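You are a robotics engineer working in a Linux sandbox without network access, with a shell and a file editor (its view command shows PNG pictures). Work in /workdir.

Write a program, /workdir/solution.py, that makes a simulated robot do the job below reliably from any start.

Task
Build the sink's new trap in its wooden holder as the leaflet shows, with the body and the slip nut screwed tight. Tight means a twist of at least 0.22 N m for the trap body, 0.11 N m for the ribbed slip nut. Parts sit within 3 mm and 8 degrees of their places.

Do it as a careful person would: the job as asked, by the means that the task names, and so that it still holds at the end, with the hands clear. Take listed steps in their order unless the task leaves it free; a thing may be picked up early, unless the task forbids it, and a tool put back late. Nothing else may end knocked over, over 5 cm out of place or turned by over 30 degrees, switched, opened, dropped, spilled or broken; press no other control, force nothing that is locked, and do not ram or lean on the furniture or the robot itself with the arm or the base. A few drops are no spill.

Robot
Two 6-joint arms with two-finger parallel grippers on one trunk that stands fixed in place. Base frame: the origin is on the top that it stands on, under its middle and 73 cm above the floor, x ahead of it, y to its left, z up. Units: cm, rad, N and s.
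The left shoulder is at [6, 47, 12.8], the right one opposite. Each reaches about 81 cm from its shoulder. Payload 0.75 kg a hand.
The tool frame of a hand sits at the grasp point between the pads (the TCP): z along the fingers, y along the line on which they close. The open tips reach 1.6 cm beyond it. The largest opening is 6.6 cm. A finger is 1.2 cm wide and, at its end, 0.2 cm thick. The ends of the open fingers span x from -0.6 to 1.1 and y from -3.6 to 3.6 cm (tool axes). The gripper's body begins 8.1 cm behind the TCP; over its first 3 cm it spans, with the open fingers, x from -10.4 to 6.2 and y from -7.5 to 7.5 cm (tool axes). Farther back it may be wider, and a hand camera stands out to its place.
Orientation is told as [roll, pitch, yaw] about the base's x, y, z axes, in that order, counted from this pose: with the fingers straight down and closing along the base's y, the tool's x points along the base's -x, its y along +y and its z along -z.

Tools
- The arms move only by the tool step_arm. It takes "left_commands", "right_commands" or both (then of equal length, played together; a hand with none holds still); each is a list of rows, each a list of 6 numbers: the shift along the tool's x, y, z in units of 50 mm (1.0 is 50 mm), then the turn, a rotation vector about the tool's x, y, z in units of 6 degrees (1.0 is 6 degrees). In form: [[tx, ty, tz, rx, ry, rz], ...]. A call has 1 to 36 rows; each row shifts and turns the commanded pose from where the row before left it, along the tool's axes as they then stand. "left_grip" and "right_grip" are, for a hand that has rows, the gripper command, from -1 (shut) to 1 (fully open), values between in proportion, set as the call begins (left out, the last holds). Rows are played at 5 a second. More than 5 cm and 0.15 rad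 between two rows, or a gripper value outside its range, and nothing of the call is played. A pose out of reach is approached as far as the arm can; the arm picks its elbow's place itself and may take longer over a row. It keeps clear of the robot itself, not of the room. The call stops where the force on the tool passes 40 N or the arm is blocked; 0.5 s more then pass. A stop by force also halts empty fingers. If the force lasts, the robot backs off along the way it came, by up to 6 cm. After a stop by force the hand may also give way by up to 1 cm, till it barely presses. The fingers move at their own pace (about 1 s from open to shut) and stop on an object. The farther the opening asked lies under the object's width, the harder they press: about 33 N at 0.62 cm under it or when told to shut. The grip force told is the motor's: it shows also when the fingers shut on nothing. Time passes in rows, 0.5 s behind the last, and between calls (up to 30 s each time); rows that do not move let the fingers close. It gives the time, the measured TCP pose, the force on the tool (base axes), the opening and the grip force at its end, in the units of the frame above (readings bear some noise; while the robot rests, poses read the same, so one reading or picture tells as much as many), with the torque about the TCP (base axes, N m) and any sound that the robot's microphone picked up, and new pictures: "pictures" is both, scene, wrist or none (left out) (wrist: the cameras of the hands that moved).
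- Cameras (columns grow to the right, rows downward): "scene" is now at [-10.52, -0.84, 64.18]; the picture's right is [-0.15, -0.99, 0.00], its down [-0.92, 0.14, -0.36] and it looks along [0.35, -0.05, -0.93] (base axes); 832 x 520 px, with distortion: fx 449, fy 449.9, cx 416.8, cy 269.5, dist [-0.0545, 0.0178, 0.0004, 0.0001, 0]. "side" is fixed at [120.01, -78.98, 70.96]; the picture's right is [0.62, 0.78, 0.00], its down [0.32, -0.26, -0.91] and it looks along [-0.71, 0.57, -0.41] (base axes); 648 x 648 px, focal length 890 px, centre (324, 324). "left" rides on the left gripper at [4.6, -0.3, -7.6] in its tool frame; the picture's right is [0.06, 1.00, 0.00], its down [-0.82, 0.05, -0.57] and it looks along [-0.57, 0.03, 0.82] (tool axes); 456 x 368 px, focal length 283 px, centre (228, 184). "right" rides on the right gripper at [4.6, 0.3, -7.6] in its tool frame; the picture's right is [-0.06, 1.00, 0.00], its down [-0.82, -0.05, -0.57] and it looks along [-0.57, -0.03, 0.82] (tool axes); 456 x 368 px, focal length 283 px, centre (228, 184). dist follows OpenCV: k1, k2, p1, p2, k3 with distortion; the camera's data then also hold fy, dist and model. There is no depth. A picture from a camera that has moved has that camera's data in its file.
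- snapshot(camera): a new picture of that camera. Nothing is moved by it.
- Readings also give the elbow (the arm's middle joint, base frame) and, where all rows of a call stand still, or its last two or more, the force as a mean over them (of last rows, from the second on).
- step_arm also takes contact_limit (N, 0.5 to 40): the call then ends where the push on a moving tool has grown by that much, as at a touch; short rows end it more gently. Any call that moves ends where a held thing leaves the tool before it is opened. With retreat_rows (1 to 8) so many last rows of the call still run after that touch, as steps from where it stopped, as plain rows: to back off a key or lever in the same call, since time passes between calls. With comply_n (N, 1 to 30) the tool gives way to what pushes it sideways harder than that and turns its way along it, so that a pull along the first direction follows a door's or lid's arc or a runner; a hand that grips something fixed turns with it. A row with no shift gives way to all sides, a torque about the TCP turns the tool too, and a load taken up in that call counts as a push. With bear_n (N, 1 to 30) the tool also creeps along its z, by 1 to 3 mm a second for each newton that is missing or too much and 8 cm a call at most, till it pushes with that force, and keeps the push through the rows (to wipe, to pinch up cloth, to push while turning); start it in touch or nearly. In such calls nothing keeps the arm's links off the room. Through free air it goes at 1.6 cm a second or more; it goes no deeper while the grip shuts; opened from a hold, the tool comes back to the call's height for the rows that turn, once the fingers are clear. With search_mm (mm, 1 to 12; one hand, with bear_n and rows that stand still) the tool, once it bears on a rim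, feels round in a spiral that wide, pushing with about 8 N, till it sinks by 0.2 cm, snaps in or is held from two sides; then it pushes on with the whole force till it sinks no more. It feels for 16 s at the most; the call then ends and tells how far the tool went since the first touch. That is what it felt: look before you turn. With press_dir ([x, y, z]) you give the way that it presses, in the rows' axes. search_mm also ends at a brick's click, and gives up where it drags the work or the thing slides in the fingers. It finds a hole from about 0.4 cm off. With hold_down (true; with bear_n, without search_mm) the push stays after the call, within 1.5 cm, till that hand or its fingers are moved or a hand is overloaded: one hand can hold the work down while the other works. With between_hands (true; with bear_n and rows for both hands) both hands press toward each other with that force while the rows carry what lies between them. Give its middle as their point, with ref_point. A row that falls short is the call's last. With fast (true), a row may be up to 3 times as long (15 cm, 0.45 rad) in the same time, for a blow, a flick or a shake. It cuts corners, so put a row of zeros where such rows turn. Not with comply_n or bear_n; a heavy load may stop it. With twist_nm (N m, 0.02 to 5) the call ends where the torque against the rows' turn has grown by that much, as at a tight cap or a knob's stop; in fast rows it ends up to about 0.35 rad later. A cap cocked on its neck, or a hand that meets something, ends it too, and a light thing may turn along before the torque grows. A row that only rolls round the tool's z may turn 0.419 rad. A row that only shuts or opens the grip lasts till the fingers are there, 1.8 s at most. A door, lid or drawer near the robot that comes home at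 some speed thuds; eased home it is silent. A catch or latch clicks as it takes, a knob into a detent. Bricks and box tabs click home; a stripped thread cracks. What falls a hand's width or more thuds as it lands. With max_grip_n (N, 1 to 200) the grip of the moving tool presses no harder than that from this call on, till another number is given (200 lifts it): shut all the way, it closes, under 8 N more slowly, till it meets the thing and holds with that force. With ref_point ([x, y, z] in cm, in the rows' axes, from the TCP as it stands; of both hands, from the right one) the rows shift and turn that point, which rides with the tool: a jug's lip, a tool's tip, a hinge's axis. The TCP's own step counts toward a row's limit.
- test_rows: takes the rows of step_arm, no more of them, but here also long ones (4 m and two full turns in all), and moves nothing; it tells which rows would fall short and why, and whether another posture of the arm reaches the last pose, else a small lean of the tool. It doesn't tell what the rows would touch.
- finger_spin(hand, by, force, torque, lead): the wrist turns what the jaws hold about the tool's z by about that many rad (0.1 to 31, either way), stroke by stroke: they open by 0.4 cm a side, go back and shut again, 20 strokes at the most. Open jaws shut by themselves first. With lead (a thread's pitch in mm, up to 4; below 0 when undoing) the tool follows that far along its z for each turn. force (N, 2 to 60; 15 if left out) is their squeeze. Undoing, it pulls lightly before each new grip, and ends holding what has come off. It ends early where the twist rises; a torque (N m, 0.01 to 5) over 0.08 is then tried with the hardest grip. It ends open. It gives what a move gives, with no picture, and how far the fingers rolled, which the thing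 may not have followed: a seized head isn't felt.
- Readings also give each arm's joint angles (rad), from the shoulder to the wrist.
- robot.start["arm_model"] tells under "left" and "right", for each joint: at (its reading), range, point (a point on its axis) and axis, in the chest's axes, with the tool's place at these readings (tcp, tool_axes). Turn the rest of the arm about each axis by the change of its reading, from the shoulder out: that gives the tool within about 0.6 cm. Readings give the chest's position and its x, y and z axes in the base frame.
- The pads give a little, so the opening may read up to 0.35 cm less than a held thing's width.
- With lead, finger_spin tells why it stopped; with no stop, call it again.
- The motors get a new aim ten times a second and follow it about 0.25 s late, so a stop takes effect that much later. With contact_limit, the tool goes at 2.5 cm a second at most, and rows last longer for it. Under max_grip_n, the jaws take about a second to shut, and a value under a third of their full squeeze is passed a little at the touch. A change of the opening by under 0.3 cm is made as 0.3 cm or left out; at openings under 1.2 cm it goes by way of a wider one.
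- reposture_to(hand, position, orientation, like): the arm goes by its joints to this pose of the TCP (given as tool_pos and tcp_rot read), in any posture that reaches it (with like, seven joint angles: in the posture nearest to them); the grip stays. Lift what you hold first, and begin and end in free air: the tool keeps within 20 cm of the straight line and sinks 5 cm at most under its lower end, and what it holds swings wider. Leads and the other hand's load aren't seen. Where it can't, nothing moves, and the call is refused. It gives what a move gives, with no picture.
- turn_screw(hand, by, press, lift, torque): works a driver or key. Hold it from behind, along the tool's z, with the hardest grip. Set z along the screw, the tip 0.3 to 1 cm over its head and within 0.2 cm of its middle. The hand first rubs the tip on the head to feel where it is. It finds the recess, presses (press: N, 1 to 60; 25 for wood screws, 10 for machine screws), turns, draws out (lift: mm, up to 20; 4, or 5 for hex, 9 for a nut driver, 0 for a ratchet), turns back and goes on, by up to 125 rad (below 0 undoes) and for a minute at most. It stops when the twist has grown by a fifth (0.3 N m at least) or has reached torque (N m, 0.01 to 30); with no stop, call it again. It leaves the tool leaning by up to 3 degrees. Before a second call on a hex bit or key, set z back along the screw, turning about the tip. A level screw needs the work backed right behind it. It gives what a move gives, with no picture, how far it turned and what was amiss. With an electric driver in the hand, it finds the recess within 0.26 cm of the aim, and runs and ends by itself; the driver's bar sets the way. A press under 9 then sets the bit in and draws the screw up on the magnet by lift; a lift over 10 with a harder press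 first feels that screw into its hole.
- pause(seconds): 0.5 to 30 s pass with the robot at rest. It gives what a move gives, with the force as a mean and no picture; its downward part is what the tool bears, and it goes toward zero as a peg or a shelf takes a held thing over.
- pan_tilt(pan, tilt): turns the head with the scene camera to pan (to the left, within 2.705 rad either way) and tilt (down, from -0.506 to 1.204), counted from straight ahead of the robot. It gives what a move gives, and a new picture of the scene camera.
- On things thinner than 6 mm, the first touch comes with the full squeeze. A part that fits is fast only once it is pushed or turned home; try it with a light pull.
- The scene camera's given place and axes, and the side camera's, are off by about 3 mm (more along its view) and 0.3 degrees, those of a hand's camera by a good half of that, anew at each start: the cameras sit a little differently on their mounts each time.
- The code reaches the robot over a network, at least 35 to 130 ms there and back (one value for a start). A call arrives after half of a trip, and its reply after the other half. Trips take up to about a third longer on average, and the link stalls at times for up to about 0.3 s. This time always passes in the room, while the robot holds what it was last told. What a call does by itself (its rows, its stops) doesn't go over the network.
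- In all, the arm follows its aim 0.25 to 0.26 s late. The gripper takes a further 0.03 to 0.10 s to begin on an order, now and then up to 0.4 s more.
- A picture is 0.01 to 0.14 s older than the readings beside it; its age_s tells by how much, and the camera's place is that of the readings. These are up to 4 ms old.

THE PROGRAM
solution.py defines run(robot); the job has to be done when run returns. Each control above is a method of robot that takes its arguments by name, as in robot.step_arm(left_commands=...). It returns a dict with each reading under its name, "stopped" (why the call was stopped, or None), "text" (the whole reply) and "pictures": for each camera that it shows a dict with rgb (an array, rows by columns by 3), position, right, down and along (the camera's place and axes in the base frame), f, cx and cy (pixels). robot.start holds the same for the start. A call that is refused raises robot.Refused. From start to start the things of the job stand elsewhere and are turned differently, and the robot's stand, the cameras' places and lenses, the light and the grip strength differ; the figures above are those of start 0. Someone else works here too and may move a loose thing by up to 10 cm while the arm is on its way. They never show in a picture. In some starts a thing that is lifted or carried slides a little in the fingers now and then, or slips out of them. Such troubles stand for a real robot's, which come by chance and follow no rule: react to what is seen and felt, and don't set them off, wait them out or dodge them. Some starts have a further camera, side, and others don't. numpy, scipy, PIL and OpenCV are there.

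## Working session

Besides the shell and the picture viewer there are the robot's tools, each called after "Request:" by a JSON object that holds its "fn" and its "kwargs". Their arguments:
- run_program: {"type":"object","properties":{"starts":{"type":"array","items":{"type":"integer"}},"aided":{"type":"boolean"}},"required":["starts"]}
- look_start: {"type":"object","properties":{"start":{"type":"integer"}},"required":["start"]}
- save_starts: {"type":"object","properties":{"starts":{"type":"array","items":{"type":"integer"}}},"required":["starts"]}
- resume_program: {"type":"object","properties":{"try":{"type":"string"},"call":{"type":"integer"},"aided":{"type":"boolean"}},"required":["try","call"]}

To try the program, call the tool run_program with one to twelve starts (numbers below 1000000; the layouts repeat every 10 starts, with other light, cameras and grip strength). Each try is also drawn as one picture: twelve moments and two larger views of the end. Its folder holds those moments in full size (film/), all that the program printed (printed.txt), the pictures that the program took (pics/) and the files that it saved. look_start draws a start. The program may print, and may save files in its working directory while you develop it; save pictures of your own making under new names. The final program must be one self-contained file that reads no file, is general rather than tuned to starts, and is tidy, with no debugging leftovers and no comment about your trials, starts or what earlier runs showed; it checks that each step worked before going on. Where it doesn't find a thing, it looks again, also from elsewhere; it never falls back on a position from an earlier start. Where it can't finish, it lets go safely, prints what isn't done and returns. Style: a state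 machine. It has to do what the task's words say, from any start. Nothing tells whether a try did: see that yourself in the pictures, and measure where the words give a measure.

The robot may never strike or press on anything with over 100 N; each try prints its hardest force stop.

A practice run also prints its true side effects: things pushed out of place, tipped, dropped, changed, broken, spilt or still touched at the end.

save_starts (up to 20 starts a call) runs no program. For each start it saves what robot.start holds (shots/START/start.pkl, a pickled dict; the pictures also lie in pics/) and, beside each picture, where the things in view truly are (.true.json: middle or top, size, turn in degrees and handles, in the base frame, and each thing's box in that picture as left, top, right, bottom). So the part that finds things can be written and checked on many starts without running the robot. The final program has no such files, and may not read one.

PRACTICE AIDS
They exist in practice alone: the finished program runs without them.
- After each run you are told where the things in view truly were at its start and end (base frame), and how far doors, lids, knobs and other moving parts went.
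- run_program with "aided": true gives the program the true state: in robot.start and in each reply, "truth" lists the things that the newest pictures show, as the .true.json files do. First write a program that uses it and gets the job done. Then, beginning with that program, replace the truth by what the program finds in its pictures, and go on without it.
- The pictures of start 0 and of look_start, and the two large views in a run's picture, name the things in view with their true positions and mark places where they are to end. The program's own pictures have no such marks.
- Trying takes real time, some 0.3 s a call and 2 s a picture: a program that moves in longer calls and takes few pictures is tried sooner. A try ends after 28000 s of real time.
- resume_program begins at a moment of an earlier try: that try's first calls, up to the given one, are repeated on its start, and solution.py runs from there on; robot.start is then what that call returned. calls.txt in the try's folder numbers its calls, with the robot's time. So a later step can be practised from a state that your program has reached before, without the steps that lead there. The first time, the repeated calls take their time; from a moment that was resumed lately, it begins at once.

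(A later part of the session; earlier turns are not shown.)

```bash
cd /workdir/dev; cat s60_bench.py s70_plan.py
```

```text
# ---------------------------------------------------------------- what is known of the table


class Bench:
    """Where the things are, kept up to date from the pictures."""

    def __init__(self, arms):
        self.fixed = [Body("pole", SHAPES["pole"], pose())]
        self.fixed += [Body("arm foot", SHAPES["arm foot"], pose(arm.shoulder * (1, 1, 0))) for arm in arms]
        self.things = {}
        self.stack = []
        self.table_points = [arm.shoulder[:2] + circle(4)[:, :2] for arm in arms]
        self.table = planes_round(np.vstack(self.table_points))

    def bodies(self, but=()):
        return [body for name, body in self.things.items() if name not in but] + self.fixed

    def axis(self, height):
        return self.things["holder"].frame[:3, 3] + UP * height

    def spout_yaw(self):
        """As the leaflet shows it, the spout points along the holder's long side, to the reader's right."""
        facing = next((heading(body.frame) for body in self.fixed if body.name == "leaflet"), 0.0)
        right = facing - math.pi / 2
        return right + wrap(heading(self.things["holder"].frame) - right, math.pi)

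    def landing_yaw(self):
        """How the body has to be put on the cup, for its spout to point that way at the thread's end."""
        return self.spout_yaw() + BODY_THREAD

    def clearance(self, points, but=()):
        return min(body.clearance(points) for body in self.bodies(but))

    def loosen(self, name, height=None):
        """Allows for a stacked part having been touched: it may lean about the pocket, or about its own foot."""
        body = self.things[name]
        if height is not None:
            body.frame = pose(self.axis(height), about_z(heading(body.frame)))
        swing = lever(UP * (body.frame[2, 3] - 1.0))
        body.doubt = (swing @ spread(tilt=0.02) @ swing.T
                      + spread(0.07, 0.08, 0.03 if name == "seal" else 0.015, 0.15 * (name == "body")))

    def gap_under(self, body, swell=1.0):
        """How far a part's lowest points are over the table, or over the holder or the seal's rest if these are under it."""
        corners = carry(body.frame, body.corners * (swell, swell, 1.0))
        bottom = corners[:, 2].min()
        spots = corners[corners[:, 2] < bottom + 0.5] * (1, 1, 0)
        props = [self.things[name] for name in ("holder", "rest") if name in self.things]
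        return bottom - max((height for height in (0.56, REST_HEIGHT, 2.02) for prop in props
                             if prop.clearance(spots + UP * (height - 0.1)) < 0), default=0.0)

    # ---- finding things

    def scan(self, view):
        return Scan(view, self.table, self.bodies())

    def find_fixtures(self, scan):
        self.table_points += scan.table_points()
        self.table = planes_round(np.vstack(self.table_points))
        leaflet = scan.leaflet(self.table)
        if leaflet.support > max([0.2] + [body.support for body in self.fixed]):
            self.fixed = [body for body in self.fixed if body.name != "leaflet"] + [leaflet]
        holder = scan.wooden("holder", self.table, 110, 260, 0.0)
        if holder and sighted(holder):
            holder.doubt = spread()
            self.things["holder"] = holder

    def find_rest(self, scan):
        rest = scan.wooden("rest", self.table, 12, 50, math.pi / 2)
        if rest and rest.support > 0.35 and rest.seen > 20 and self.things["holder"].clearance(carry(rest.frame, [UP * 0.3])) > 0:
            rest.doubt = spread(0.35, yaw=0.03)
            self.things["rest"] = rest

    def find_parts(self, scan):
        """Looks for all parts standing on the table, and takes the clearest sightings first."""
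        self.find_rest(scan)
        for least in (0.45, 0.12):
            found = [sighting for name in PARTS if name not in self.things for sighting in self.sightings(scan, name)]
            for likeness, body in sorted(found, key=lambda sighting: -sighting[0]):
                if likeness > least and body.name not in self.things and self.may_be_there(body):
                    body.doubt = spread(0.4, yaw=0.15 * (body.name == "body"))
                    self.things[body.name] = body

    def find_stray(self, scan, name):
        """The sightings of a part that may lie anywhere and anyhow, as (likeness, body), the clearest first."""
        if name == "seal":
            self.find_rest(scan)
        found = [sighting for sighting in self.sightings(scan, name, stray=True) if self.may_be_there(sighting[1])]
        if name != "seal":
            found += self.sightings_on_stack(scan, name)
        return sorted(found, key=lambda sighting: -sighting[0])

    def sightings(self, scan, name, stray=False):
        found = []
        for lies in ways_to_rest(name, [0.0, *FALLS[name]] if stray else [0.0]):
            for cover, body in scan.candidates(name, lies, self.table, self.bodies(but=("rest", "holder"))):
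                body.doubt = spread(0.3, yaw=0.12 * (len(lies) > 1))
                if stray:
                    self.prop_up(body, scan.view.eye)
                fit = Fit(scan.view, [body], self.bodies(but=("rest",)))
                fit.solve()
                found.append((cover * body.support * min(1.0, body.seen / 25), body))
        return found

    def prop_up(self, body, eye):
        """Lifts a part along the line of sight onto what it lies on. If it touches something, it may be tilted."""
        sight, lift = eye - body.frame[:3, 3], -self.gap_under(body)
        if self.clearance(carry(body.frame, body.corners)) < 0.4:
            body.doubt = body.doubt + spread(0.0, 0.3, 0.1)
        elif fallen(body):
            body.doubt = body.doubt + spread(0.0, 0.05, 0.03)
        if lift > 0.3:
            body.frame = pose(sight * lift / sight[2]) @ body.frame

    def sightings_on_stack(self, scan, name):
        part, found = PARTS[name], []
        yaws = np.arange(12) * math.pi / 6 if name == "body" else [0.0]
        tilts = [np.zeros(3)] + ([] if name == "body" else list(circle(6) * 0.2))
        for height, yaw, tilt in itertools.product({part.home, part.lands, part.mouth}, yaws, tilts):
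            body = Body(name, SHAPES[name], pose(self.axis(height), turn(tilt) @ about_z(yaw)),
                        spread(0.3, 0.25, 0.07, 0.2 * (name == "body")))
            Fit(scan.view, [body], self.bodies()).solve()
            found.append((0.7 * scan.colour_of(body, self.bodies()) * body.support * min(1.0, body.seen / 60), body))
        return found

    def may_be_there(self, body):
        if self.gap_under(body, 0.7) < -0.9 or "rest" in self.things and self.gap_under(body, 1.2) > 0.6:
            return False
        others = self.bodies(but=("rest", "holder"))
        return (min(other.clearance(carry(body.frame, body.corners)) for other in others) > -0.7
                and body.clearance(np.vstack([carry(other.frame, other.corners) for other in others])) > -0.7
                and distance(self.table, body.frame[:2, 3]) < -1)

    # ---- with a hand's camera

    def look(self, hand):
        """Takes a picture and fits to it the held part, the hand's pose and the things. Returns the view."""
        view = hand.picture()
        if hand.held:
            swing = lever(hand.held.frame[:3, 3] - PAD)
            slide = swing @ np.diag([0.3, 0.0, 0.5, 0.0, 0.1, 0.0]) ** 2 @ swing.T
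            self.refit(view, hand.held, [hand.fingers()], spread(0.1, 0.1, 0.02, 0.02), slide + spread(0.03, 0.0, 0.01, 0.03),
                       4 * slide + spread(0.1, 0.0, 0.03, 0.15))
        bodies, shifts = self.first_fit(hand, view)
        kept = [body for body in bodies if body in shifts or self.sought_nearby(view, body)]
        slopes = hand.set_in_room(view)
        prior, fit = view.doubt, Fit(view, kept, self.bodies(but=[body.name for body in kept]))
        fit.place(np.concatenate([shifts.get(mover, np.zeros(6)) for mover in fit.movers]))
        if fit.refine() > 0.42:
            fit.keep()
            hand.learn(view, slopes, prior)
            for body in filter(sighted, fit.bodies):
                if body.name not in self.stack + ["holder"]:
                    body.doubt = body.doubt + spread(0.008 * norm(body.frame[:3, 3] - view.eye), yaw=0.01)
        else:
            fit.undo()
        return view

    def first_fit(self, hand, view):
        """Moves the view to where the things fit it best, allowing if need be for a hand that has gone astray.

        Returns the things in sight, and the shifts that this takes of the view and of those that are sighted.
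        """
        trials = []
        for doubt in (hand.doubt, hand.doubt + hand.ASTRAY):
            hand.doubt = doubt
            hand.set_in_room(view)
            fit = Fit(view, list(self.things.values()), self.fixed)
            score, found = fit.solve() - 0.05 * len(trials), view.frame
            shifts = {mover: shift for mover, shift in zip(fit.movers, fit.state.reshape(-1, 6))
                      if mover is view or sighted(mover)}
            fit.undo()
            trials.append((score, doubt, found, shifts) if len(shifts) > 1 else (-len(trials), doubt, view.frame, {}))
            if sum(body.seen * (0.15 - (body not in shifts)) for body in fit.bodies) >= 0:
                break
        _, hand.doubt, view.frame, shifts = max(trials, key=lambda trial: trial[0])
        view.doubt = spread()
        return fit.bodies, shifts

    def sought_nearby(self, view, body):
        body.support = 0.0
        if body.seen < 40 or body.name == "holder":
            return False
        wider = spread(0.25, 0.1, 0.03) if body.name in self.stack else spread(0.45, yaw=0.1 * (lean(body.frame) > 0.2))
        return self.refit(view, body, self.bodies(), wider, keep=False)

    @staticmethod
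    def refit(view, body, others, *extras, keep=True):
        """Fits one body with more and more doubt, till it is sighted; otherwise it stays as it was."""
        doubt = body.doubt
        for extra in extras:
            body.doubt = doubt + extra
            fit = Fit(view, [body], others)
            fit.solve()
            if sighted(body):
                if keep:
                    fit.keep()
                return True
            fit.undo()
        body.doubt = doubt
        return False

    def darkness(self, view, frame):
        """How much of the seal's top shows dark if it is at this pose on the cup; 0 if too little of it is in sight."""
        cup = self.things["cup"]
        top, rim = carry(frame, circle(60) * SEAL_WALL + UP * 0.3), carry(cup.frame, circle(60) * 2.25 + UP * 6.0)
        top, rim = (view.sample(view.smooth, view.project(points[view.sees(points, [cup])])).mean(1) for points in (top, rim))
        return float((top < 0.5 * np.percentile(rim, 70)).mean()) if min(len(top), len(rim)) >= 12 else 0.0

    def read_yaw(self, view, name):
        """Finds how a part is turned, within a sixth of a turn, from its one piece that is not round."""
        body = self.things[name]
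        turned = [Body(name, body.pieces[1:], body.frame @ pose(axes=about_z(yaw)), spread(0.03, yaw=0.03))
                  for yaw in np.arange(-12, 12) * math.pi / 72]
        others = self.bodies(but=(name,)) + [Body(name, body.pieces[:1], body.frame)]
        view.doubt = spread()
        best = max(turned, key=lambda piece: Fit(view, [piece], others).search())
        Fit(view, [best], others).refine()
        if best.support > 0.5 and best.seen >= 12:
            body.frame = pose(body.frame[:3, 3], best.frame[:3, :3])
            body.doubt = block_diag(body.doubt[:5, :5], 0.01 ** 2)
            return True
        return False


# ---------------------------------------------------------------- planning


class Grip:
    """A way to take a part: the tool's axes, and its offset from the part's origin."""

    def __init__(self, body, axes, offset, opening=FULL_OPENING):
        self.body, self.axes, self.offset, self.opening = body, axes, offset, opening

    def pose(self, above=0.0):
        return pose(self.body.frame[:3, 3] + self.offset + UP * above, self.axes)

    def leaning(self, angle):
        """The same grip with the hand leant back about the pads, which takes the arm farther."""
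        axes = self.axes @ leaning(angle)
        return Grip(self.body, axes, self.offset + (self.axes - axes) @ PAD + UP * 0.3 * abs(angle), self.opening)


def leaning(angle):
    """The turn, in the tool's axes, that leans the hand toward its camera's side."""
    return turn([0.0, -angle, 0.0])


def rightings(name, axis):
    """For a part with this axis in the tool's frame: the tilts at which the hand can set it down, each with its lean."""
    held, period = math.atan2(axis[0], -axis[2]), math.pi * (1 if name in TWO_ENDED else 2)
    ways = [(tilt, wrap(side * tilt - held, period)) for tilt in [0.0, *FALLS[name]] for side in ((1, -1) if tilt else (1,))]
    return [(tilt, angle) for tilt, angle in ways if -0.75 < angle < 1.05]


class Planner:
    """Chooses poses and ways on which a hand and its load keep clear of everything."""

    ROLLS = np.arange(-5, 6) * 0.5
    LEANS = (0.0, 0.17, 0.34, 0.5)
    HOVER = 6.5
    ELBOW_OVERHANG = 8.0

    def __init__(self, bench):
        self.bench = bench
        self.shunned = []

    def clearance(self, hand, tools, opening=None, but=()):
        """The least clearance at these poses of the tool. A wall may stand not far beyond the table's edge."""
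        points = hand_points(hand.opening if opening is None else opening)
        over_table = min(carry(tool, points[points[:, 2] < -3])[:, 2].min() for tool in tools)
        if hand.held:
            points = np.vstack([points, carry(hand.held.frame, hand.held.corners)])
        elbows = np.array([hand.arm.shoulder + hand.arm.to_elbow(tool) for tool in tools])
        overhang = distance(self.bench.table, elbows[:, :2]).max()
        return min(self.bench.clearance(np.vstack([carry(tool, points) for tool in tools]), but),
                   self.ELBOW_OVERHANG - overhang, over_table)

    def room(self, hand, tools, opening=None, but=()):
        """That clearance, or less than zero if one of the poses is out of reach."""
        return self.clearance(hand, tools, opening, but) if all(map(hand.arm.reaches, tools)) else -1.0

    def route(self, hand, goal, start=None):
        """The shortest way to the goal with room enough, as a list of poses, or None."""
        arm, start = hand.arm, hand.pose if start is None else start
        ends = [start[:3, 3], goal[:3, 3]]
        rolls = [arm.roll(start), arm.roll(goal)]
        wanted = min(2.0, 0.85 * min(self.clearance(hand, [start]), self.room(hand, [goal])))
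        heights = (12.0, 17.0, 22.0, 27.0)
        overs = [[arm.upright(np.r_[end[:2], max(height, end[2])], roll) for height in heights]
                 for end, roll in zip(ends, rolls)]
        middles = [arm.upright(spot + UP * height, roll) for spot in lattice((6, 30), (-30, 30), 6.0).reshape(-1, 3)
                   for height in heights for roll in {0.0, rolls[1]}]
        ways = [[]] + [[via] for via in overs[0] + overs[1] + middles] + [list(pair) for pair in zip(*overs)]
        ways += [[overs[0][0], via, overs[1][0]] for via in middles]

        def length(way):
            return sum(norm(b[:3, 3] - a[:3, 3]) + 2.0 for a, b in zip([start] + way, way + [goal]))

        def is_clear(a, b):
            count = int(norm(b[:3, 3] - a[:3, 3]) / 2 + abs(arm.roll(b) - arm.roll(a)) * 4) + 2
            return self.clearance(hand, arm.between(a, b, np.linspace(0, 1, count)[1:])) >= wanted

        for way in sorted(ways, key=length):
            if wanted > 0 and all(self.room(hand, [via]) >= wanted for via in way):
                if all(is_clear(a, b) for a, b in zip([start] + way, way + [goal])):
                    return way + [goal]
        return None

    def best_of(self, hand, options, least=0.4):
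        """Of (score, room, poses, choice), the best choice that the hand can get to and through."""
        def merit(option):
            return option[0] - 2.0 * sum(norm(twist_between(option[2][0], tool) * TURN_WEIGHT) < 14 for tool in self.shunned)

        for _, _, poses, choice in sorted((option for option in options if option[1] > least), key=merit, reverse=True)[:10]:
            way = self.route(hand, poses[0])
            if way and hand.can_go(*way, *poses[1:]):
                return choice
        return None

    def toil(self, hand, grip, angle):
        """How hard it is to put the part in its place with this upright grip, if the hand is leant by this angle."""
        arm, body, part = hand.arm, grip.body, PARTS[grip.body.name]
        if body.name != "body":
            tool = arm.upright(self.bench.axis(part.mouth + part.grip + 3.0), 0.0) @ pose(axes=leaning(angle))
            return 5.0 * (arm.spare_reach(tool) < 3.0)
        seat = pose(self.bench.axis(part.mouth), about_z(self.bench.landing_yaw()))
        tool = seat @ inverse(body.frame) @ grip.leaning(angle).pose()
        room = self.room(hand, [raised(tool, 3.0), tool], but=("body",))
        easy = room > 1.0 and arm.spare_reach(raised(tool, 3.0)) > 3.0 and abs(arm.roll(tool)) < 2.5
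        return 0.4 * abs(arm.roll(tool)) + 3.0 * angle * abs(arm.roll(tool)) if easy else 6.0

    def standing_grips(self, hand, body):
        """Grips from above, as (merit, grip). The seal is taken by its wall, where it juts out if it is on its rest."""
        part, spot, rest = PARTS[body.name], body.frame[:3, 3], self.bench.things.get("rest")
        turns = [hand.arm.upright(spot, roll)[:3, :3] for roll in self.ROLLS]
        if body.name == "seal" and rest and spot[2] > 0.9 and rest.clearance(spot[None]) < 1.0:
            turns = [about_z(heading(rest.frame) + side * math.pi / 2) @ FINGERS_DOWN for side in (-1, 1)]
        turns = [turn_onto(UP, body.frame[:3, 2]) @ axes for axes in turns]
        if body.name == "seal":
            grips = [Grip(body, axes, axes @ (-0.35, side * SEAL_WALL, -part.grip), 1.4) for axes in turns for side in (-1, 1)]
        else:
            grips = [Grip(body, axes, axes @ (-0.05 if part.twist else -0.3, 0.0, -part.grip)) for axes in turns]
        return [(-4.0 * angle - self.toil(hand, grip, angle) - 8.0 * self.shortfall(grip), grip.leaning(angle))
                for grip in grips for angle in self.LEANS]

    def shortfall(self, grip):
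        """How far above their depth the fingertips are stopped by what the part lies on."""
        tips = carry(grip.pose(), [(0.35, side * (grip.opening / 2 + 0.1), 1.6) for side in (-1, 1)])
        return next((lift for lift in np.arange(0.0, 1.0, 0.05) if tips[:, 2].min() + lift >= 0
                     and self.bench.clearance(tips + UP * lift, but=(grip.body.name,)) >= 0), 1.0)

    def fallen_grips(self, hand, body):
        """Grips across a part that has fallen over, as (merit, grip); best are those that let it be set upright."""
        axis, falls = body.frame[:3, 2], FALLS[body.name]
        waist = falls[min(falls, key=lambda tilt: abs(tilt - tilt_of(body.frame)))]
        turns = [about_z(math.atan2(axis[1], axis[0]) + half) @ FINGERS_DOWN for half in (0.0, math.pi)]
        if lean(body.frame) < 0.15:
            turns = [hand.arm.upright(body.frame[:3, 3], roll)[:3, :3] for roll in self.ROLLS]
        grips, opening = [], min(FULL_OPENING, 2 * np.abs(body.corners[:, :2]).max() + 1.6)
        for upright, angle, aside in itertools.product(turns, np.arange(-0.7, 1.01, 0.1), (0.0, -0.4, 0.4)):
            axes = turn(axis * aside) @ upright @ leaning(angle)
            grip = Grip(body, axes, axis * waist - axes @ (0.3, 0.0, 0.8), opening)
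            for tilt, then in rightings(body.name, axis @ axes)[:1]:
                strain = max(abs(angle - 0.15), abs(then - 0.15)) + abs(aside)
                grips.append((-6.0 * tilt - 4.0 * strain - 20.0 * self.shortfall(grip), grip))
        return grips

    def grip_options(self, hand, body):
        options, thin = [], body.name == "seal"
        for merit, grip in self.fallen_grips(hand, body) if fallen(body) else self.standing_grips(hand, body):
            poses = [grip.pose(self.HOVER), grip.pose(self.HOVER / 2), grip.pose(0.7 * thin)]
            room = self.room(hand, poses, grip.opening, but=(body.name, "rest" if thin else None))
            score = min(room, 2.5) + 0.5 * min(hand.arm.spare_reach(poses[0]), 4.0) - 0.4 * abs(hand.arm.roll(poses[0]))
            options.append((score + merit, room, [poses[0], poses[-1]], grip))
        return options

    def grip_for(self, hand, body):
        return self.best_of(hand, self.grip_options(hand, body), least=0.25)

    def turn_on_seat(self, hand, seat, above, yaws):
        """Of these turns about a seat's axis, the best with which to bring the held part down onto it, or None."""
        options = []
        for turned in [pose(axes=about_z(yaw)) for yaw in yaws]:
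            tool = seat @ turned @ inverse(hand.held.frame)
            room = self.room(hand, [raised(tool, above), raised(tool, above / 2), tool], but=self.bench.stack + ["holder"])
            score = min(room, 2.5) + 0.5 * min(hand.arm.spare_reach(raised(tool, above)), 4.0)
            options.append((score - 0.6 * abs(hand.arm.roll(tool)), room, [raised(tool, above), tool], turned))
        return self.best_of(hand, options)

    def free_spot(self, hand):
        """A roomy place on the table at which to set the held part down as upright as can be, as the part's pose.

        If it has to lie, it is laid across the arm, for the hand leans farthest to the sides.
        The body is stood with its spout as it is to be put on the cup.
        """
        arm, held = hand.arm, hand.held
        spots = [spot for spot in lattice((-6, 36), (-42, 42), 3.0).reshape(-1, 3)
                 if distance(self.bench.table, spot[:2]) < -9 and 24 < norm((spot - arm.shoulder)[:2]) < 52]
        rings = [circle(16) * radius + UP * height for radius, height in ((3.0, 0.3), (7.0, 0.3), (15.0, 9.0))]
        scores = np.array([np.mean([self.bench.clearance(ring + spot) for ring in rings]) - 0.02 * norm(spot - hand.pose[:3, 3])
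                           for spot in spots])
        for tilt, angle in rightings(held.name, held.frame[:3, 2]):
            options = []
            for index, roll in itertools.product(np.argsort(-scores)[:24], self.ROLLS):
                axes = arm.upright(spots[index], roll)[:3, :3] @ leaning(angle) @ held.frame[:3, :3]
                seat = pose(spots[index]) @ resting(held.name, axes)
                tools = [raised(seat, above) @ inverse(held.frame) for above in (4.0, 0.4)]
                room = self.room(hand, tools)
                score = scores[index] + min(room, 2.5) + 0.5 * min(arm.spare_reach(tools[0]), 4.0)
                if held.name == "body" and not tilt:
                    score -= abs(wrap(heading(seat) - self.bench.landing_yaw()))
                options.append((score - (2.0 * abs(abs(roll) - 1.5) if tilt else 0.6 * abs(roll)), room, tools, seat))
            seat = self.best_of(hand, options, least=0.8)
            if seat is not None:
                return seat
        return None

    def viewpoint(self, hand, body, back, over, roll=0.0):
        """A pose for the tool, about so far back from the body and over its foot, from which its camera sees it well."""
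        options = []
        for turned, farther in itertools.product(self.ROLLS, (0.0, 3.0, 6.0, 10.0, 14.0)):
            tool = hand.arm.upright(body.frame[:3, 3] + UP * (over + 0.5 * farther), turned)
            tool[:3, 3] += tool[:3, 0] * (back + farther)
            room = self.room(hand, [tool])
            if room > 2.0:
                view = hand.carry_view(copy.copy(hand.camera), tool)
                edges = carry(body.frame, body.edges(view.eye, 1.0)[0])
                seen = view.sees(edges, self.bench.bodies(but=(body.name,))).mean()
                options.append((4 * seen - abs(turned - roll) - 0.15 * farther, room, [tool], tool))
        return self.best_of(hand, options)

    def fingertips_at(self, hand, spot, across):
        """An upright pose with the fingertips on both sides of this spot of the stack, closing about along the given way."""
        options = []
        for side, off in itertools.product((-1, 1), (0.0, -0.3, 0.3, -0.6, 0.6)):
            axes = about_z(math.atan2(across[1], across[0]) + side * math.pi / 2 + off) @ FINGERS_DOWN
            tool = pose(spot - axes @ (0.35, 0.0, 1.6), axes)
            room = self.room(hand, [raised(tool, 5.0), tool], FULL_OPENING, but=self.bench.stack + ["holder"])
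            options.append((-abs(hand.arm.roll(tool)) - 3 * abs(off), room, [raised(tool, 5.0), tool], tool))
        return self.best_of(hand, options)

    def stroke(self, hand, spot):
        """The longest run of wrist rolls with room for them at this spot, from its first to its last."""
        rolls = np.arange(2.4, -2.41, -0.2)
        clear = [self.room(hand, [hand.arm.upright(spot, roll + beyond) for beyond in (0.1, -0.3)], FULL_OPENING,
                           but=self.bench.stack) > 1.0 for roll in rolls]
        runs = [[roll for roll, _ in run] for free, run in itertools.groupby(zip(rolls, clear), lambda pair: pair[1]) if free]
        run = max(runs, key=len, default=[0.4, -0.4])
        return run[0], run[-1]
```

```bash
cd /workdir/dev; cat s80_job.py
```

```text
# ---------------------------------------------------------------- the job


class Setback(Exception):
    """A step did not go as meant."""


class Job:
    """The state machine: each state is a method that returns the next state."""

    MOST_DETOURS = 20

    def __init__(self, robot):
        self.robot = robot
        self.hands = [Hand(robot, side) for side in ("left", "right")]
        self.bench = Bench([hand.arm for hand in self.hands])
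        self.planner = Planner(self.bench)
        self.todo = list(PARTS)
        self.detours = collections.Counter()
        self.hand, self.grip, self.guesses = self.hands[0], None, []
        self.turned, self.idle_twists = 0.0, []

    def run(self):
        state = self.survey
        while state:
            state = self.attempt(state)

    def attempt(self, state):
        self.detours[self.name] += {self.recover: 1, self.set_down: 1, self.free_seal: 2, self.find: 3}.get(state, 0)
        if self.detours[self.name] > self.MOST_DETOURS:
            state = self.finish
        try:
            return state()
        except (Setback, self.robot.Refused) as reason:
            print("setback while at %s (%s): %s" % (state.__name__, self.name, reason))
            return None if state == self.finish else self.recover

    @property
    def name(self):
        return self.todo[0] if self.todo else "end"

    @property
    def part(self):
        return PARTS[self.name]

    # ---- helpers

    def travel(self, hand, goal):
        way = self.planner.route(hand, goal)
        if way is None:
            raise Setback("no clear way")
        stopped = hand.move(*way)
        if stopped:
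            self.planner.shunned.append(goal)
            raise Setback(stopped)

    def park(self, hand):
        side = np.sign(hand.arm.shoulder[1])
        spots = [hand.arm.upright(np.array([x, side * y, 26.0]), 0.0) for x, y in ((24, 36), (20, 30), (14, 26))]
        spot = max(spots, key=lambda spot: min(3.0, self.planner.room(hand, [spot])))
        if norm(hand.miss(spot)) > 3.0:
            self.travel(hand, spot)

    def nearest_hand(self, spot, lead=0.0):
        """The hand whose shoulder is nearest; the working hand counts as nearer by lead."""
        return min(self.hands, key=lambda hand: norm(spot - hand.arm.shoulder) - lead * (hand is self.hand))

    def take_turn(self, hand):
        """Makes this the working hand; the first time, it learns from the holder where it truly is."""
        for other in self.hands:
            if other is not hand:
                self.park(other)
        self.hand = hand
        if hand.calibrated:
            return hand
        holder, mounted, sightings = self.bench.things["holder"], False, 0
        for back, over, roll in ((7, 17, 0.0), (5, 12, 1.0), (5, 14, -1.0), (9, 15, 0.5), (9, 20, -0.5)):
            mounted = mounted or hand.find_mount()
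            sightings += bool(self.look_at(holder, back, over, roll)) and sighted(holder)
            if sightings == 3:
                hand.calibrated = True
                return hand
        raise Setback("the hand's camera does not find the holder")

    def look_at(self, body, back, over, roll=0.0):
        """Returns the view, or None if there is no place from which to see the body."""
        spot = self.planner.viewpoint(self.hand, body, back, over, roll)
        if spot is None:
            return None
        self.travel(self.hand, spot)
        return self.bench.look(self.hand)

    def head_picture(self, pan):
        return View(self.robot.pan_tilt(pan=pan, tilt=1.2)["pictures"]["scene"])

    def head_view(self, pan):
        """A picture from the head, brought into line with what is known."""
        view = self.head_picture(pan)
        view.doubt = spread(0.3, 0.3, 0.005, 0.005)
        known = [Body(body.name, body.pieces, body.frame, body.doubt) for body in self.bench.things.values()]
        fit = Fit(view, known, self.bench.fixed)
        if fit.solve() < 0.35:
            fit.undo()
        view.doubt = spread()
        return view

    def lose(self, body, reason):
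        """Ends the step: the part is to be sought anew, first about this body."""
        if body.name in self.bench.stack:
            self.bench.stack.remove(body.name)
        self.bench.things[body.name], self.guesses = body, [body]
        raise Setback(reason)

    def confirm(self, body):
        self.bench.look(self.hand)
        if not sighted(body):
            self.lose(body, "it is not where it was seen")

    def grasp(self, force):
        hand = self.hand
        hand.shut(force)
        hand.held = self.bench.things.pop(self.name)
        hand.held.frame = inverse(hand.pose) @ hand.held.frame
        hand.held.doubt = spread(0.12, 0.08, 0.02)
        if self.name != "seal":
            hand.held.frame[1, 3] = 0.0
        self.feel_hold()

    def feel_hold(self):
        hand = self.hand
        if hand.opening < self.part.width:
            spot, hand.held = hand.load[:3, 3], None
            over_stack = norm((spot - self.bench.axis(0))[:2]) < 3.0
            spot = self.bench.axis(min(spot[2], self.part.mouth)) if over_stack else spot * (1, 1, 0)
            self.lose(Body(self.name, SHAPES[self.name], pose(spot)), "the fingers are empty")

    def see_hold(self):
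        self.feel_hold()
        self.bench.look(self.hand)
        if not sighted(self.hand.held):
            raise Setback("the held part is not seen as expected")

    def release(self):
        hand, body = self.hand, self.hand.held
        body.frame, hand.held = hand.load, None
        body.doubt = spread(0.2, yaw=0.08 * (body.name == "body"))
        self.bench.things[body.name] = body
        hand.open(2.6 if body.name == "seal" else FULL_OPENING)
        return body

    def feel_for_pocket(self):
        """Turns the cup to and fro on the pocket's mouth till it sinks in, and so learns how it is turned in the fingers."""
        hand = self.hand
        start = hand.load
        for angle in [0.05] * 4 + [-0.05] * 12 + [0.05] * 15:
            step = np.r_[0.5 * (self.bench.axis(0) - hand.load[:3, 3])[:2], 0.0, UP * angle]
            hand.shift(lever(hand.pose[:3, 3] - hand.load[:3, 3]) @ step)
            for _ in range(4):
                if hand.load[2, 3] < start[2, 3] - 0.25:
                    hand.held.frame = hand.held.frame @ pose(axes=about_z(heading(start) - heading(hand.load) - 0.3 * angle))
                    return
                if hand.extra_push() < 4.0:
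                    hand.shift([0, 0, -0.15, 0, 0, 0])
        raise Setback("the cup does not find the pocket")

    def rise_clear(self):
        """Goes straight up till the hand and its load are free of what stands round them."""
        hand = self.hand
        for height in np.arange(0.0, 16.0, 1.5):
            higher = raised(hand.pose, height + 1.5)
            lowest = (carry(hand.load, hand.held.corners) if hand.held else carry(hand.pose, [(0, 0, 1.6)]))[:, 2].min()
            if hand.arm.spare_reach(higher) < 1.5 or (
                    lowest + height > 3.0 and self.planner.room(hand, [raised(hand.pose, height)]) > 2.0):
                break
        hand.rise(max(height, 1.5))

    # ---- states

    def survey(self):
        bench = self.bench
        bench.find_fixtures(bench.scan(self.head_picture(0.0)))
        for hand in self.hands:
            self.park(hand)
        for pan in (0.0, 0.7, -0.7):
            scan = bench.scan(self.head_picture(pan))
            bench.find_fixtures(scan)
            if "holder" in bench.things:
                bench.find_parts(scan)
                return self.choose
        raise Setback("the holder is not found")

    def choose(self):
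        """Takes on the next part, with the hand that is best placed for it."""
        if not self.todo:
            return self.finish
        if self.guesses or self.name not in self.bench.things:
            return self.examine if self.guesses else self.find
        body, scores = self.bench.things[self.name], {}
        for hand in self.hands:
            options = [option[0] for option in self.planner.grip_options(hand, body) if option[1] > 0.25]
            if options:
                scores[hand] = max(options) + 0.5 * hand.calibrated + 0.2 * (hand is self.hand)
        for hand in sorted(scores, key=scores.get, reverse=True):
            self.take_turn(hand)
            self.grip = self.planner.grip_for(hand, body)
            if self.grip:
                return self.pick
        return self.lose(body, "no hand can get at it")

    def find(self):
        """Looks round with the head for what may be the part; failing these, the whole table is to be examined."""
        bench, sightings = self.bench, []
        for hand in self.hands:
            self.park(hand)
        for pan in (0.0, 0.8, -0.8):
            sightings += bench.find_stray(bench.scan(self.head_view(pan)), self.name)
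            if sightings and sightings[0][0] > 0.45:
                break
        for likeness, body in sorted(sightings, key=lambda sighting: -sighting[0]):
            if likeness > 0.12 and len(self.guesses) < 3 and all(apart(body, guess) > 5.0 for guess in self.guesses):
                self.guesses.append(body)
        spots = sorted(lattice((-9, 42), (-42, 42), 16.8).reshape(-1, 3), key=lambda spot: norm(spot - bench.axis(0)))
        self.guesses += [Body(self.name, SHAPES[self.name], pose(spot)) for spot in spots
                         if distance(bench.table, spot[:2]) < 0 and bench.clearance(spot[None] + UP * 3.0) > 0]
        return self.choose

    def examine(self):
        """Looks from near by, round the next place where the part may be, for however it may lie."""
        bench, guess = self.bench, self.guesses.pop(0)
        if self.name == "seal" and apart(guess, bench.things["cup"]) < 7.0 and guess.frame[2, 3] > 4.0:
            bench.stack.append("seal")
            return self.check
        bench.things[self.name] = Body(self.name, [Flat(blocks=[guess.corners])], guess.frame)
        try:
            self.take_turn(self.nearest_hand(guess.frame[:3, 3], 12.0)).open()
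            view = self.look_at(guess, 7.0, 16.0)
        finally:
            del bench.things[self.name]
        for likeness, body in bench.find_stray(bench.scan(view), self.name)[:1] if view else ():
            if likeness > 0.2 and self.seen_again(body):
                self.guesses = []
                off = body.frame[:3, 3] - bench.axis(self.part.lands)
                if norm(off[:2]) < 0.35 and -1.7 < off[2] < 0.3 and tilt_of(body.frame) < 0.12:
                    bench.stack.append(self.name)
                    return self.regrip if self.part.twist else self.check
        return self.choose

    def seen_again(self, body):
        """Takes a sighting for true if it holds from another side."""
        self.bench.things[self.name] = body
        body.doubt = 2 * body.doubt + spread(0.2)
        self.look_at(body, 7.0, 11.0, 1.0 if self.hand.arm.roll(self.hand.pose) < 0.4 else -0.5)
        if not sighted(body):
            del self.bench.things[self.name]
        return sighted(body)

    def pick(self):
        hand, grip, body = self.hand, self.grip, self.grip.body
        askew = tilt_of(body.frame) > 0.3
        hand.open(grip.opening)
        if self.name in ("cup", "body") and not askew:
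            for roll in (0.0, 1.0, -1.0):
                view = self.look_at(body, 7.0, self.part.height + 3.0, roll)
                if not view or not sighted(body) or self.bench.read_yaw(view, self.name):
                    break
        self.travel(hand, grip.pose(self.planner.HOVER))
        for above in (3.0, 0.0):
            self.confirm(body)
            if not hand.lower_to(grip.pose(above), within=0.1) and norm(hand.miss(grip.pose(above))) > 0.45:
                raise Setback("the fingers met something")
        if hand.extra_push() > 2.5:
            hand.shift([0, 0, 0.08, 0, 0, 0])
        self.confirm(body)
        self.grasp(self.part.force)
        if self.name == "seal" and hand.opening > 0.5:
            self.lose(self.release(), "the fingers hold more than the seal")
        hand.rise(self.planner.HOVER)
        self.see_hold()
        return self.set_down if askew and self.name != "seal" else self.place

    def set_down(self):
        """Puts the held part on a free spot of the table, upright if the hand can turn it so far, to take it anew."""
        hand = self.hand
        seat = self.planner.free_spot(hand)
        if seat is None:
            raise Setback("no free spot on the table")
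        self.travel(hand, raised(seat, 4.0) @ inverse(hand.held.frame))
        self.feel_hold()
        self.bench.look(hand)
        hand.lower_to(raised(seat, 0.8) @ inverse(hand.held.frame), within=0.3)
        hand.land(seat @ inverse(hand.held.frame))
        self.guesses = [self.release()]
        self.rise_clear()
        return self.choose

    def place(self):
        hand, part, bench = self.hand, self.part, self.bench
        guide, mouth = bench.things[part.on], part.mouth - part.lands

        def seat(above=0.0):
            return guide.frame @ pose(UP * (part.lands - guide.frame[2, 3] + above))

        possible = np.arange(0.0, 6.0, math.pi / (3 if self.name == "cup" else 6))
        wanted = [bench.landing_yaw() - heading(seat())] if self.name == "body" else possible
        turned = self.planner.turn_on_seat(hand, seat(), mouth + 3.0, wanted)
        if turned is None and self.detours[self.name] > 5:
            turned = self.planner.turn_on_seat(hand, seat(), mouth + 3.0, possible)
        if turned is None:
            return self.set_down

        def tool(above=0.0):
            aside = UP[[0, 2, 1]] * np.sign(hand.held.frame[1, 3]) * 0.12 * (self.name == "seal")
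            return seat(above) @ turned @ inverse(hand.held.frame) @ pose(aside)

        self.travel(hand, tool(mouth + 3.0))
        self.see_hold()
        hand.lower_to(tool(mouth + 0.7))
        self.see_hold()
        allowed = 0.28 if part.twist and mouth < 1 else 0.4
        for aside in np.vstack([np.zeros((2, 3)), circle(6)[[0, 3, 1, 4, 2, 5]] * 0.12]):
            if hand.land(pose(aside) @ tool(), ledges=(mouth,)) > allowed:
                self.see_hold()
            above = -hand.miss(tool())[2]
            if above <= allowed:
                break
            if self.name == "cup" and above > mouth - 0.5:
                self.feel_for_pocket()
            else:
                hand.shift([0, 0, 0.7, 0, 0, 0])
        else:
            raise Setback("it sticks %.1f mm above its seat" % (-10 * hand.miss(tool())[2]))
        if self.name == "seal" and norm(hand.miss(tool())[:2]) > 0.14:
            hand.shift([0, 0, 0.9, 0, 0, 0])
            hand.lower_to(tool(above - 0.08))
        self.feel_hold()
        bench.stack.append(self.name)
        self.turned, self.idle_twists = 0.0, []
        if not part.twist:
            return self.check
        return self.screw if lean(hand.pose) < 0.08 else self.regrip

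    def check_seal(self):
        """Tells from three sides whether the seal lies flat on the cup's shoulder, hangs slanted on its rim, or is gone."""
        hand, bench = self.hand, self.bench
        cup, seal, shares = bench.things["cup"], bench.things["seal"], np.zeros(len(SEAL_LIES))
        hand.rise(2.0)
        hand.open()
        for roll in np.array([1.0, 0.0, -1.0]) * math.copysign(1.1, hand.arm.roll(hand.pose)):
            bench.loosen("seal", self.part.home)
            view = self.look_at(seal, 7.0, 8.0, roll) or bench.look(hand)
            shares += np.array([bench.darkness(view, cup.frame @ lie) for lie in SEAL_LIES]) / 3
        if shares[0] > max(0.6, shares[1:].max() + 0.12):
            self.todo.pop(0)
            return self.choose
        if shares.max() < 0.78:
            return self.lose(Body("seal", SHAPES["seal"], pose(bench.axis(0))), "it is not on the cup")
        seal.frame = cup.frame @ SEAL_LIES[1 + shares[1:].argmax()]
        return self.free_seal

    def free_seal(self):
        """The fingers spread inside the slanted seal to centre it, then press it level and down past the cup's rim."""
        bench = self.bench
        hand = self.take_turn(self.nearest_hand(bench.axis(0)))
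        hand.open(1.2)
        tool = self.planner.fingertips_at(hand, bench.axis(6.62), bench.things["seal"].frame[:3, 2])
        if tool is None:
            raise Setback("the fingertips can't get at it")
        self.travel(hand, raised(tool, 4.5))
        for above in (1.6, 0.0):
            bench.look(hand)
            hand.lower_to(raised(tool, above))
        for opening in (2.8, 3.65, 2.0):
            hand.open(opening)
        hand.rise(3.0)
        hand.open(5.0)
        for above in (1.1, -0.4):
            bench.look(hand)
            hand.lower_to(raised(tool, above))
        hand.open()
        return self.check

    def screw(self):
        """One stroke of the wrist, down the thread."""
        hand, part = self.hand, self.part
        last = self.planner.stroke(hand, hand.pose[:3, 3])[1]
        while hand.arm.roll(hand.pose) - last > 0.1:
            angle = min(1.2, hand.arm.roll(hand.pose) - last)
            foot = hand.load[:3, 3]
            stopped = hand.roll_by(angle, 0.5 * (self.bench.axis(0) - foot)[:2], THREAD_LEAD * angle / (2 * math.pi),
                                   0.07 if foot[2] < part.home + 0.3 else 0.14, twist_nm=0.2)
            self.turned += angle
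            if not stopped and hand.twist < self.idle_twist() + 0.15:
                self.idle_twists.append(hand.twist)
            elif self.tighten():
                return self.check
        if self.turned > 45:
            raise Setback("the thread does not take")
        return self.regrip

    def idle_twist(self):
        return float(np.median(self.idle_twists)) if self.idle_twists else 0.2

    def tighten(self):
        """Turns on in small steps till the twist, less the wrist's own friction, is well over what tight means."""
        most = 0.0
        for _ in range(16):
            self.hand.roll_by(0.025)
            most = max(most, self.hand.twist - self.idle_twist())
            if most > 0.33:
                break
        print("%s: twist %.2f N m" % (self.name, most))
        return most > self.part.twist + 0.04

    def regrip(self):
        """Takes the part on the thread anew, with an upright hand and the wrist wound back."""
        hand, part = self.hand, self.part
        body = self.release() if hand.held else self.bench.things[self.name]
        self.bench.loosen(self.name, body.frame[2, 3])
        spot = carry(body.frame, UP * part.grip)
        if lean(hand.pose) < 0.08 and norm(hand.pose[:3, 3] - spot) < 1.5:
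            hand.rise(1.5)
            first = self.planner.stroke(hand, spot)[0]
            hand.spin(hand.arm.roll(hand.pose) - first)
        else:
            self.rise_clear()
            hand = self.take_turn(self.nearest_hand(spot))
            first = self.planner.stroke(hand, spot)[0]
            hand.open()
            self.travel(hand, hand.arm.upright(spot + UP * self.planner.HOVER, first))
            self.bench.look(hand)
            hand.lower_to(hand.arm.upright(carry(body.frame, UP * (part.grip + 2.0)), first), within=0.15)
        self.bench.look(hand)
        if not hand.lower_to(hand.arm.upright(carry(body.frame, UP * part.grip), first), within=0.1):
            raise Setback("the fingers met something")
        self.grasp(200 if self.name == "body" else 16)
        return self.screw

    def check(self):
        """Lets go, and sees whether the part sits where it should."""
        hand, bench = self.hand, self.bench
        body = self.release() if hand.held else bench.things[self.name]
        bench.loosen(self.name, self.part.home)
        for name in bench.stack[:-1]:
            bench.loosen(name)
        self.rise_clear()
        if self.name == "seal":
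            return self.check_seal
        for roll in (None, 0.0, 1.0, -1.0):
            view = roll is not None and self.look_at(body, 8.0, self.part.height + 7.0, roll) or bench.look(hand)
            off = body.frame[:3, 3] - bench.axis(self.part.home)
            if sighted(body) and norm(off[:2]) < 0.35 and abs(off[2]) < 0.25 and lean(body.frame) < 0.18:
                if (self.name == "body" and bench.read_yaw(view, "body")
                        and abs(wrap(heading(body.frame) - bench.spout_yaw())) > math.radians(8)):
                    print("not done: the spout does not point as the leaflet shows")
                self.todo.pop(0)
                return self.choose
            bench.loosen(self.name, self.part.home)
        return self.lose(body, "it does not sit in its place")

    def recover(self):
        hand, bench = self.hand, self.bench
        if "holder" not in bench.things or not any(each.calibrated for each in self.hands):
            return self.survey
        if hand.held and self.name in bench.stack:
            self.release()
        if hand.held:
            hand.shut(self.part.force)
            self.feel_hold()
        self.rise_clear()
        for name in bench.stack:
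            bench.loosen(name)
        if self.name in bench.stack:
            return self.regrip if self.part.twist else self.check
        if not hand.held:
            return self.choose
        upright = abs(hand.held.frame[0, 2]) < 0.55 and hand.held.frame[2, 2] < 0
        return self.place if upright and self.detours[self.name] % 3 else self.set_down

    def finish(self):
        for name in self.todo:
            print("not done:", name)
        if self.hand.held and self.name not in self.bench.stack:
            with contextlib.suppress(Setback, self.robot.Refused):
                self.set_down()
        for hand in self.hands:
            self.hand = hand
            hand.open()
            hand.held = None
            self.rise_clear()
            self.park(hand)


def run(robot):
    Job(robot).run()
```

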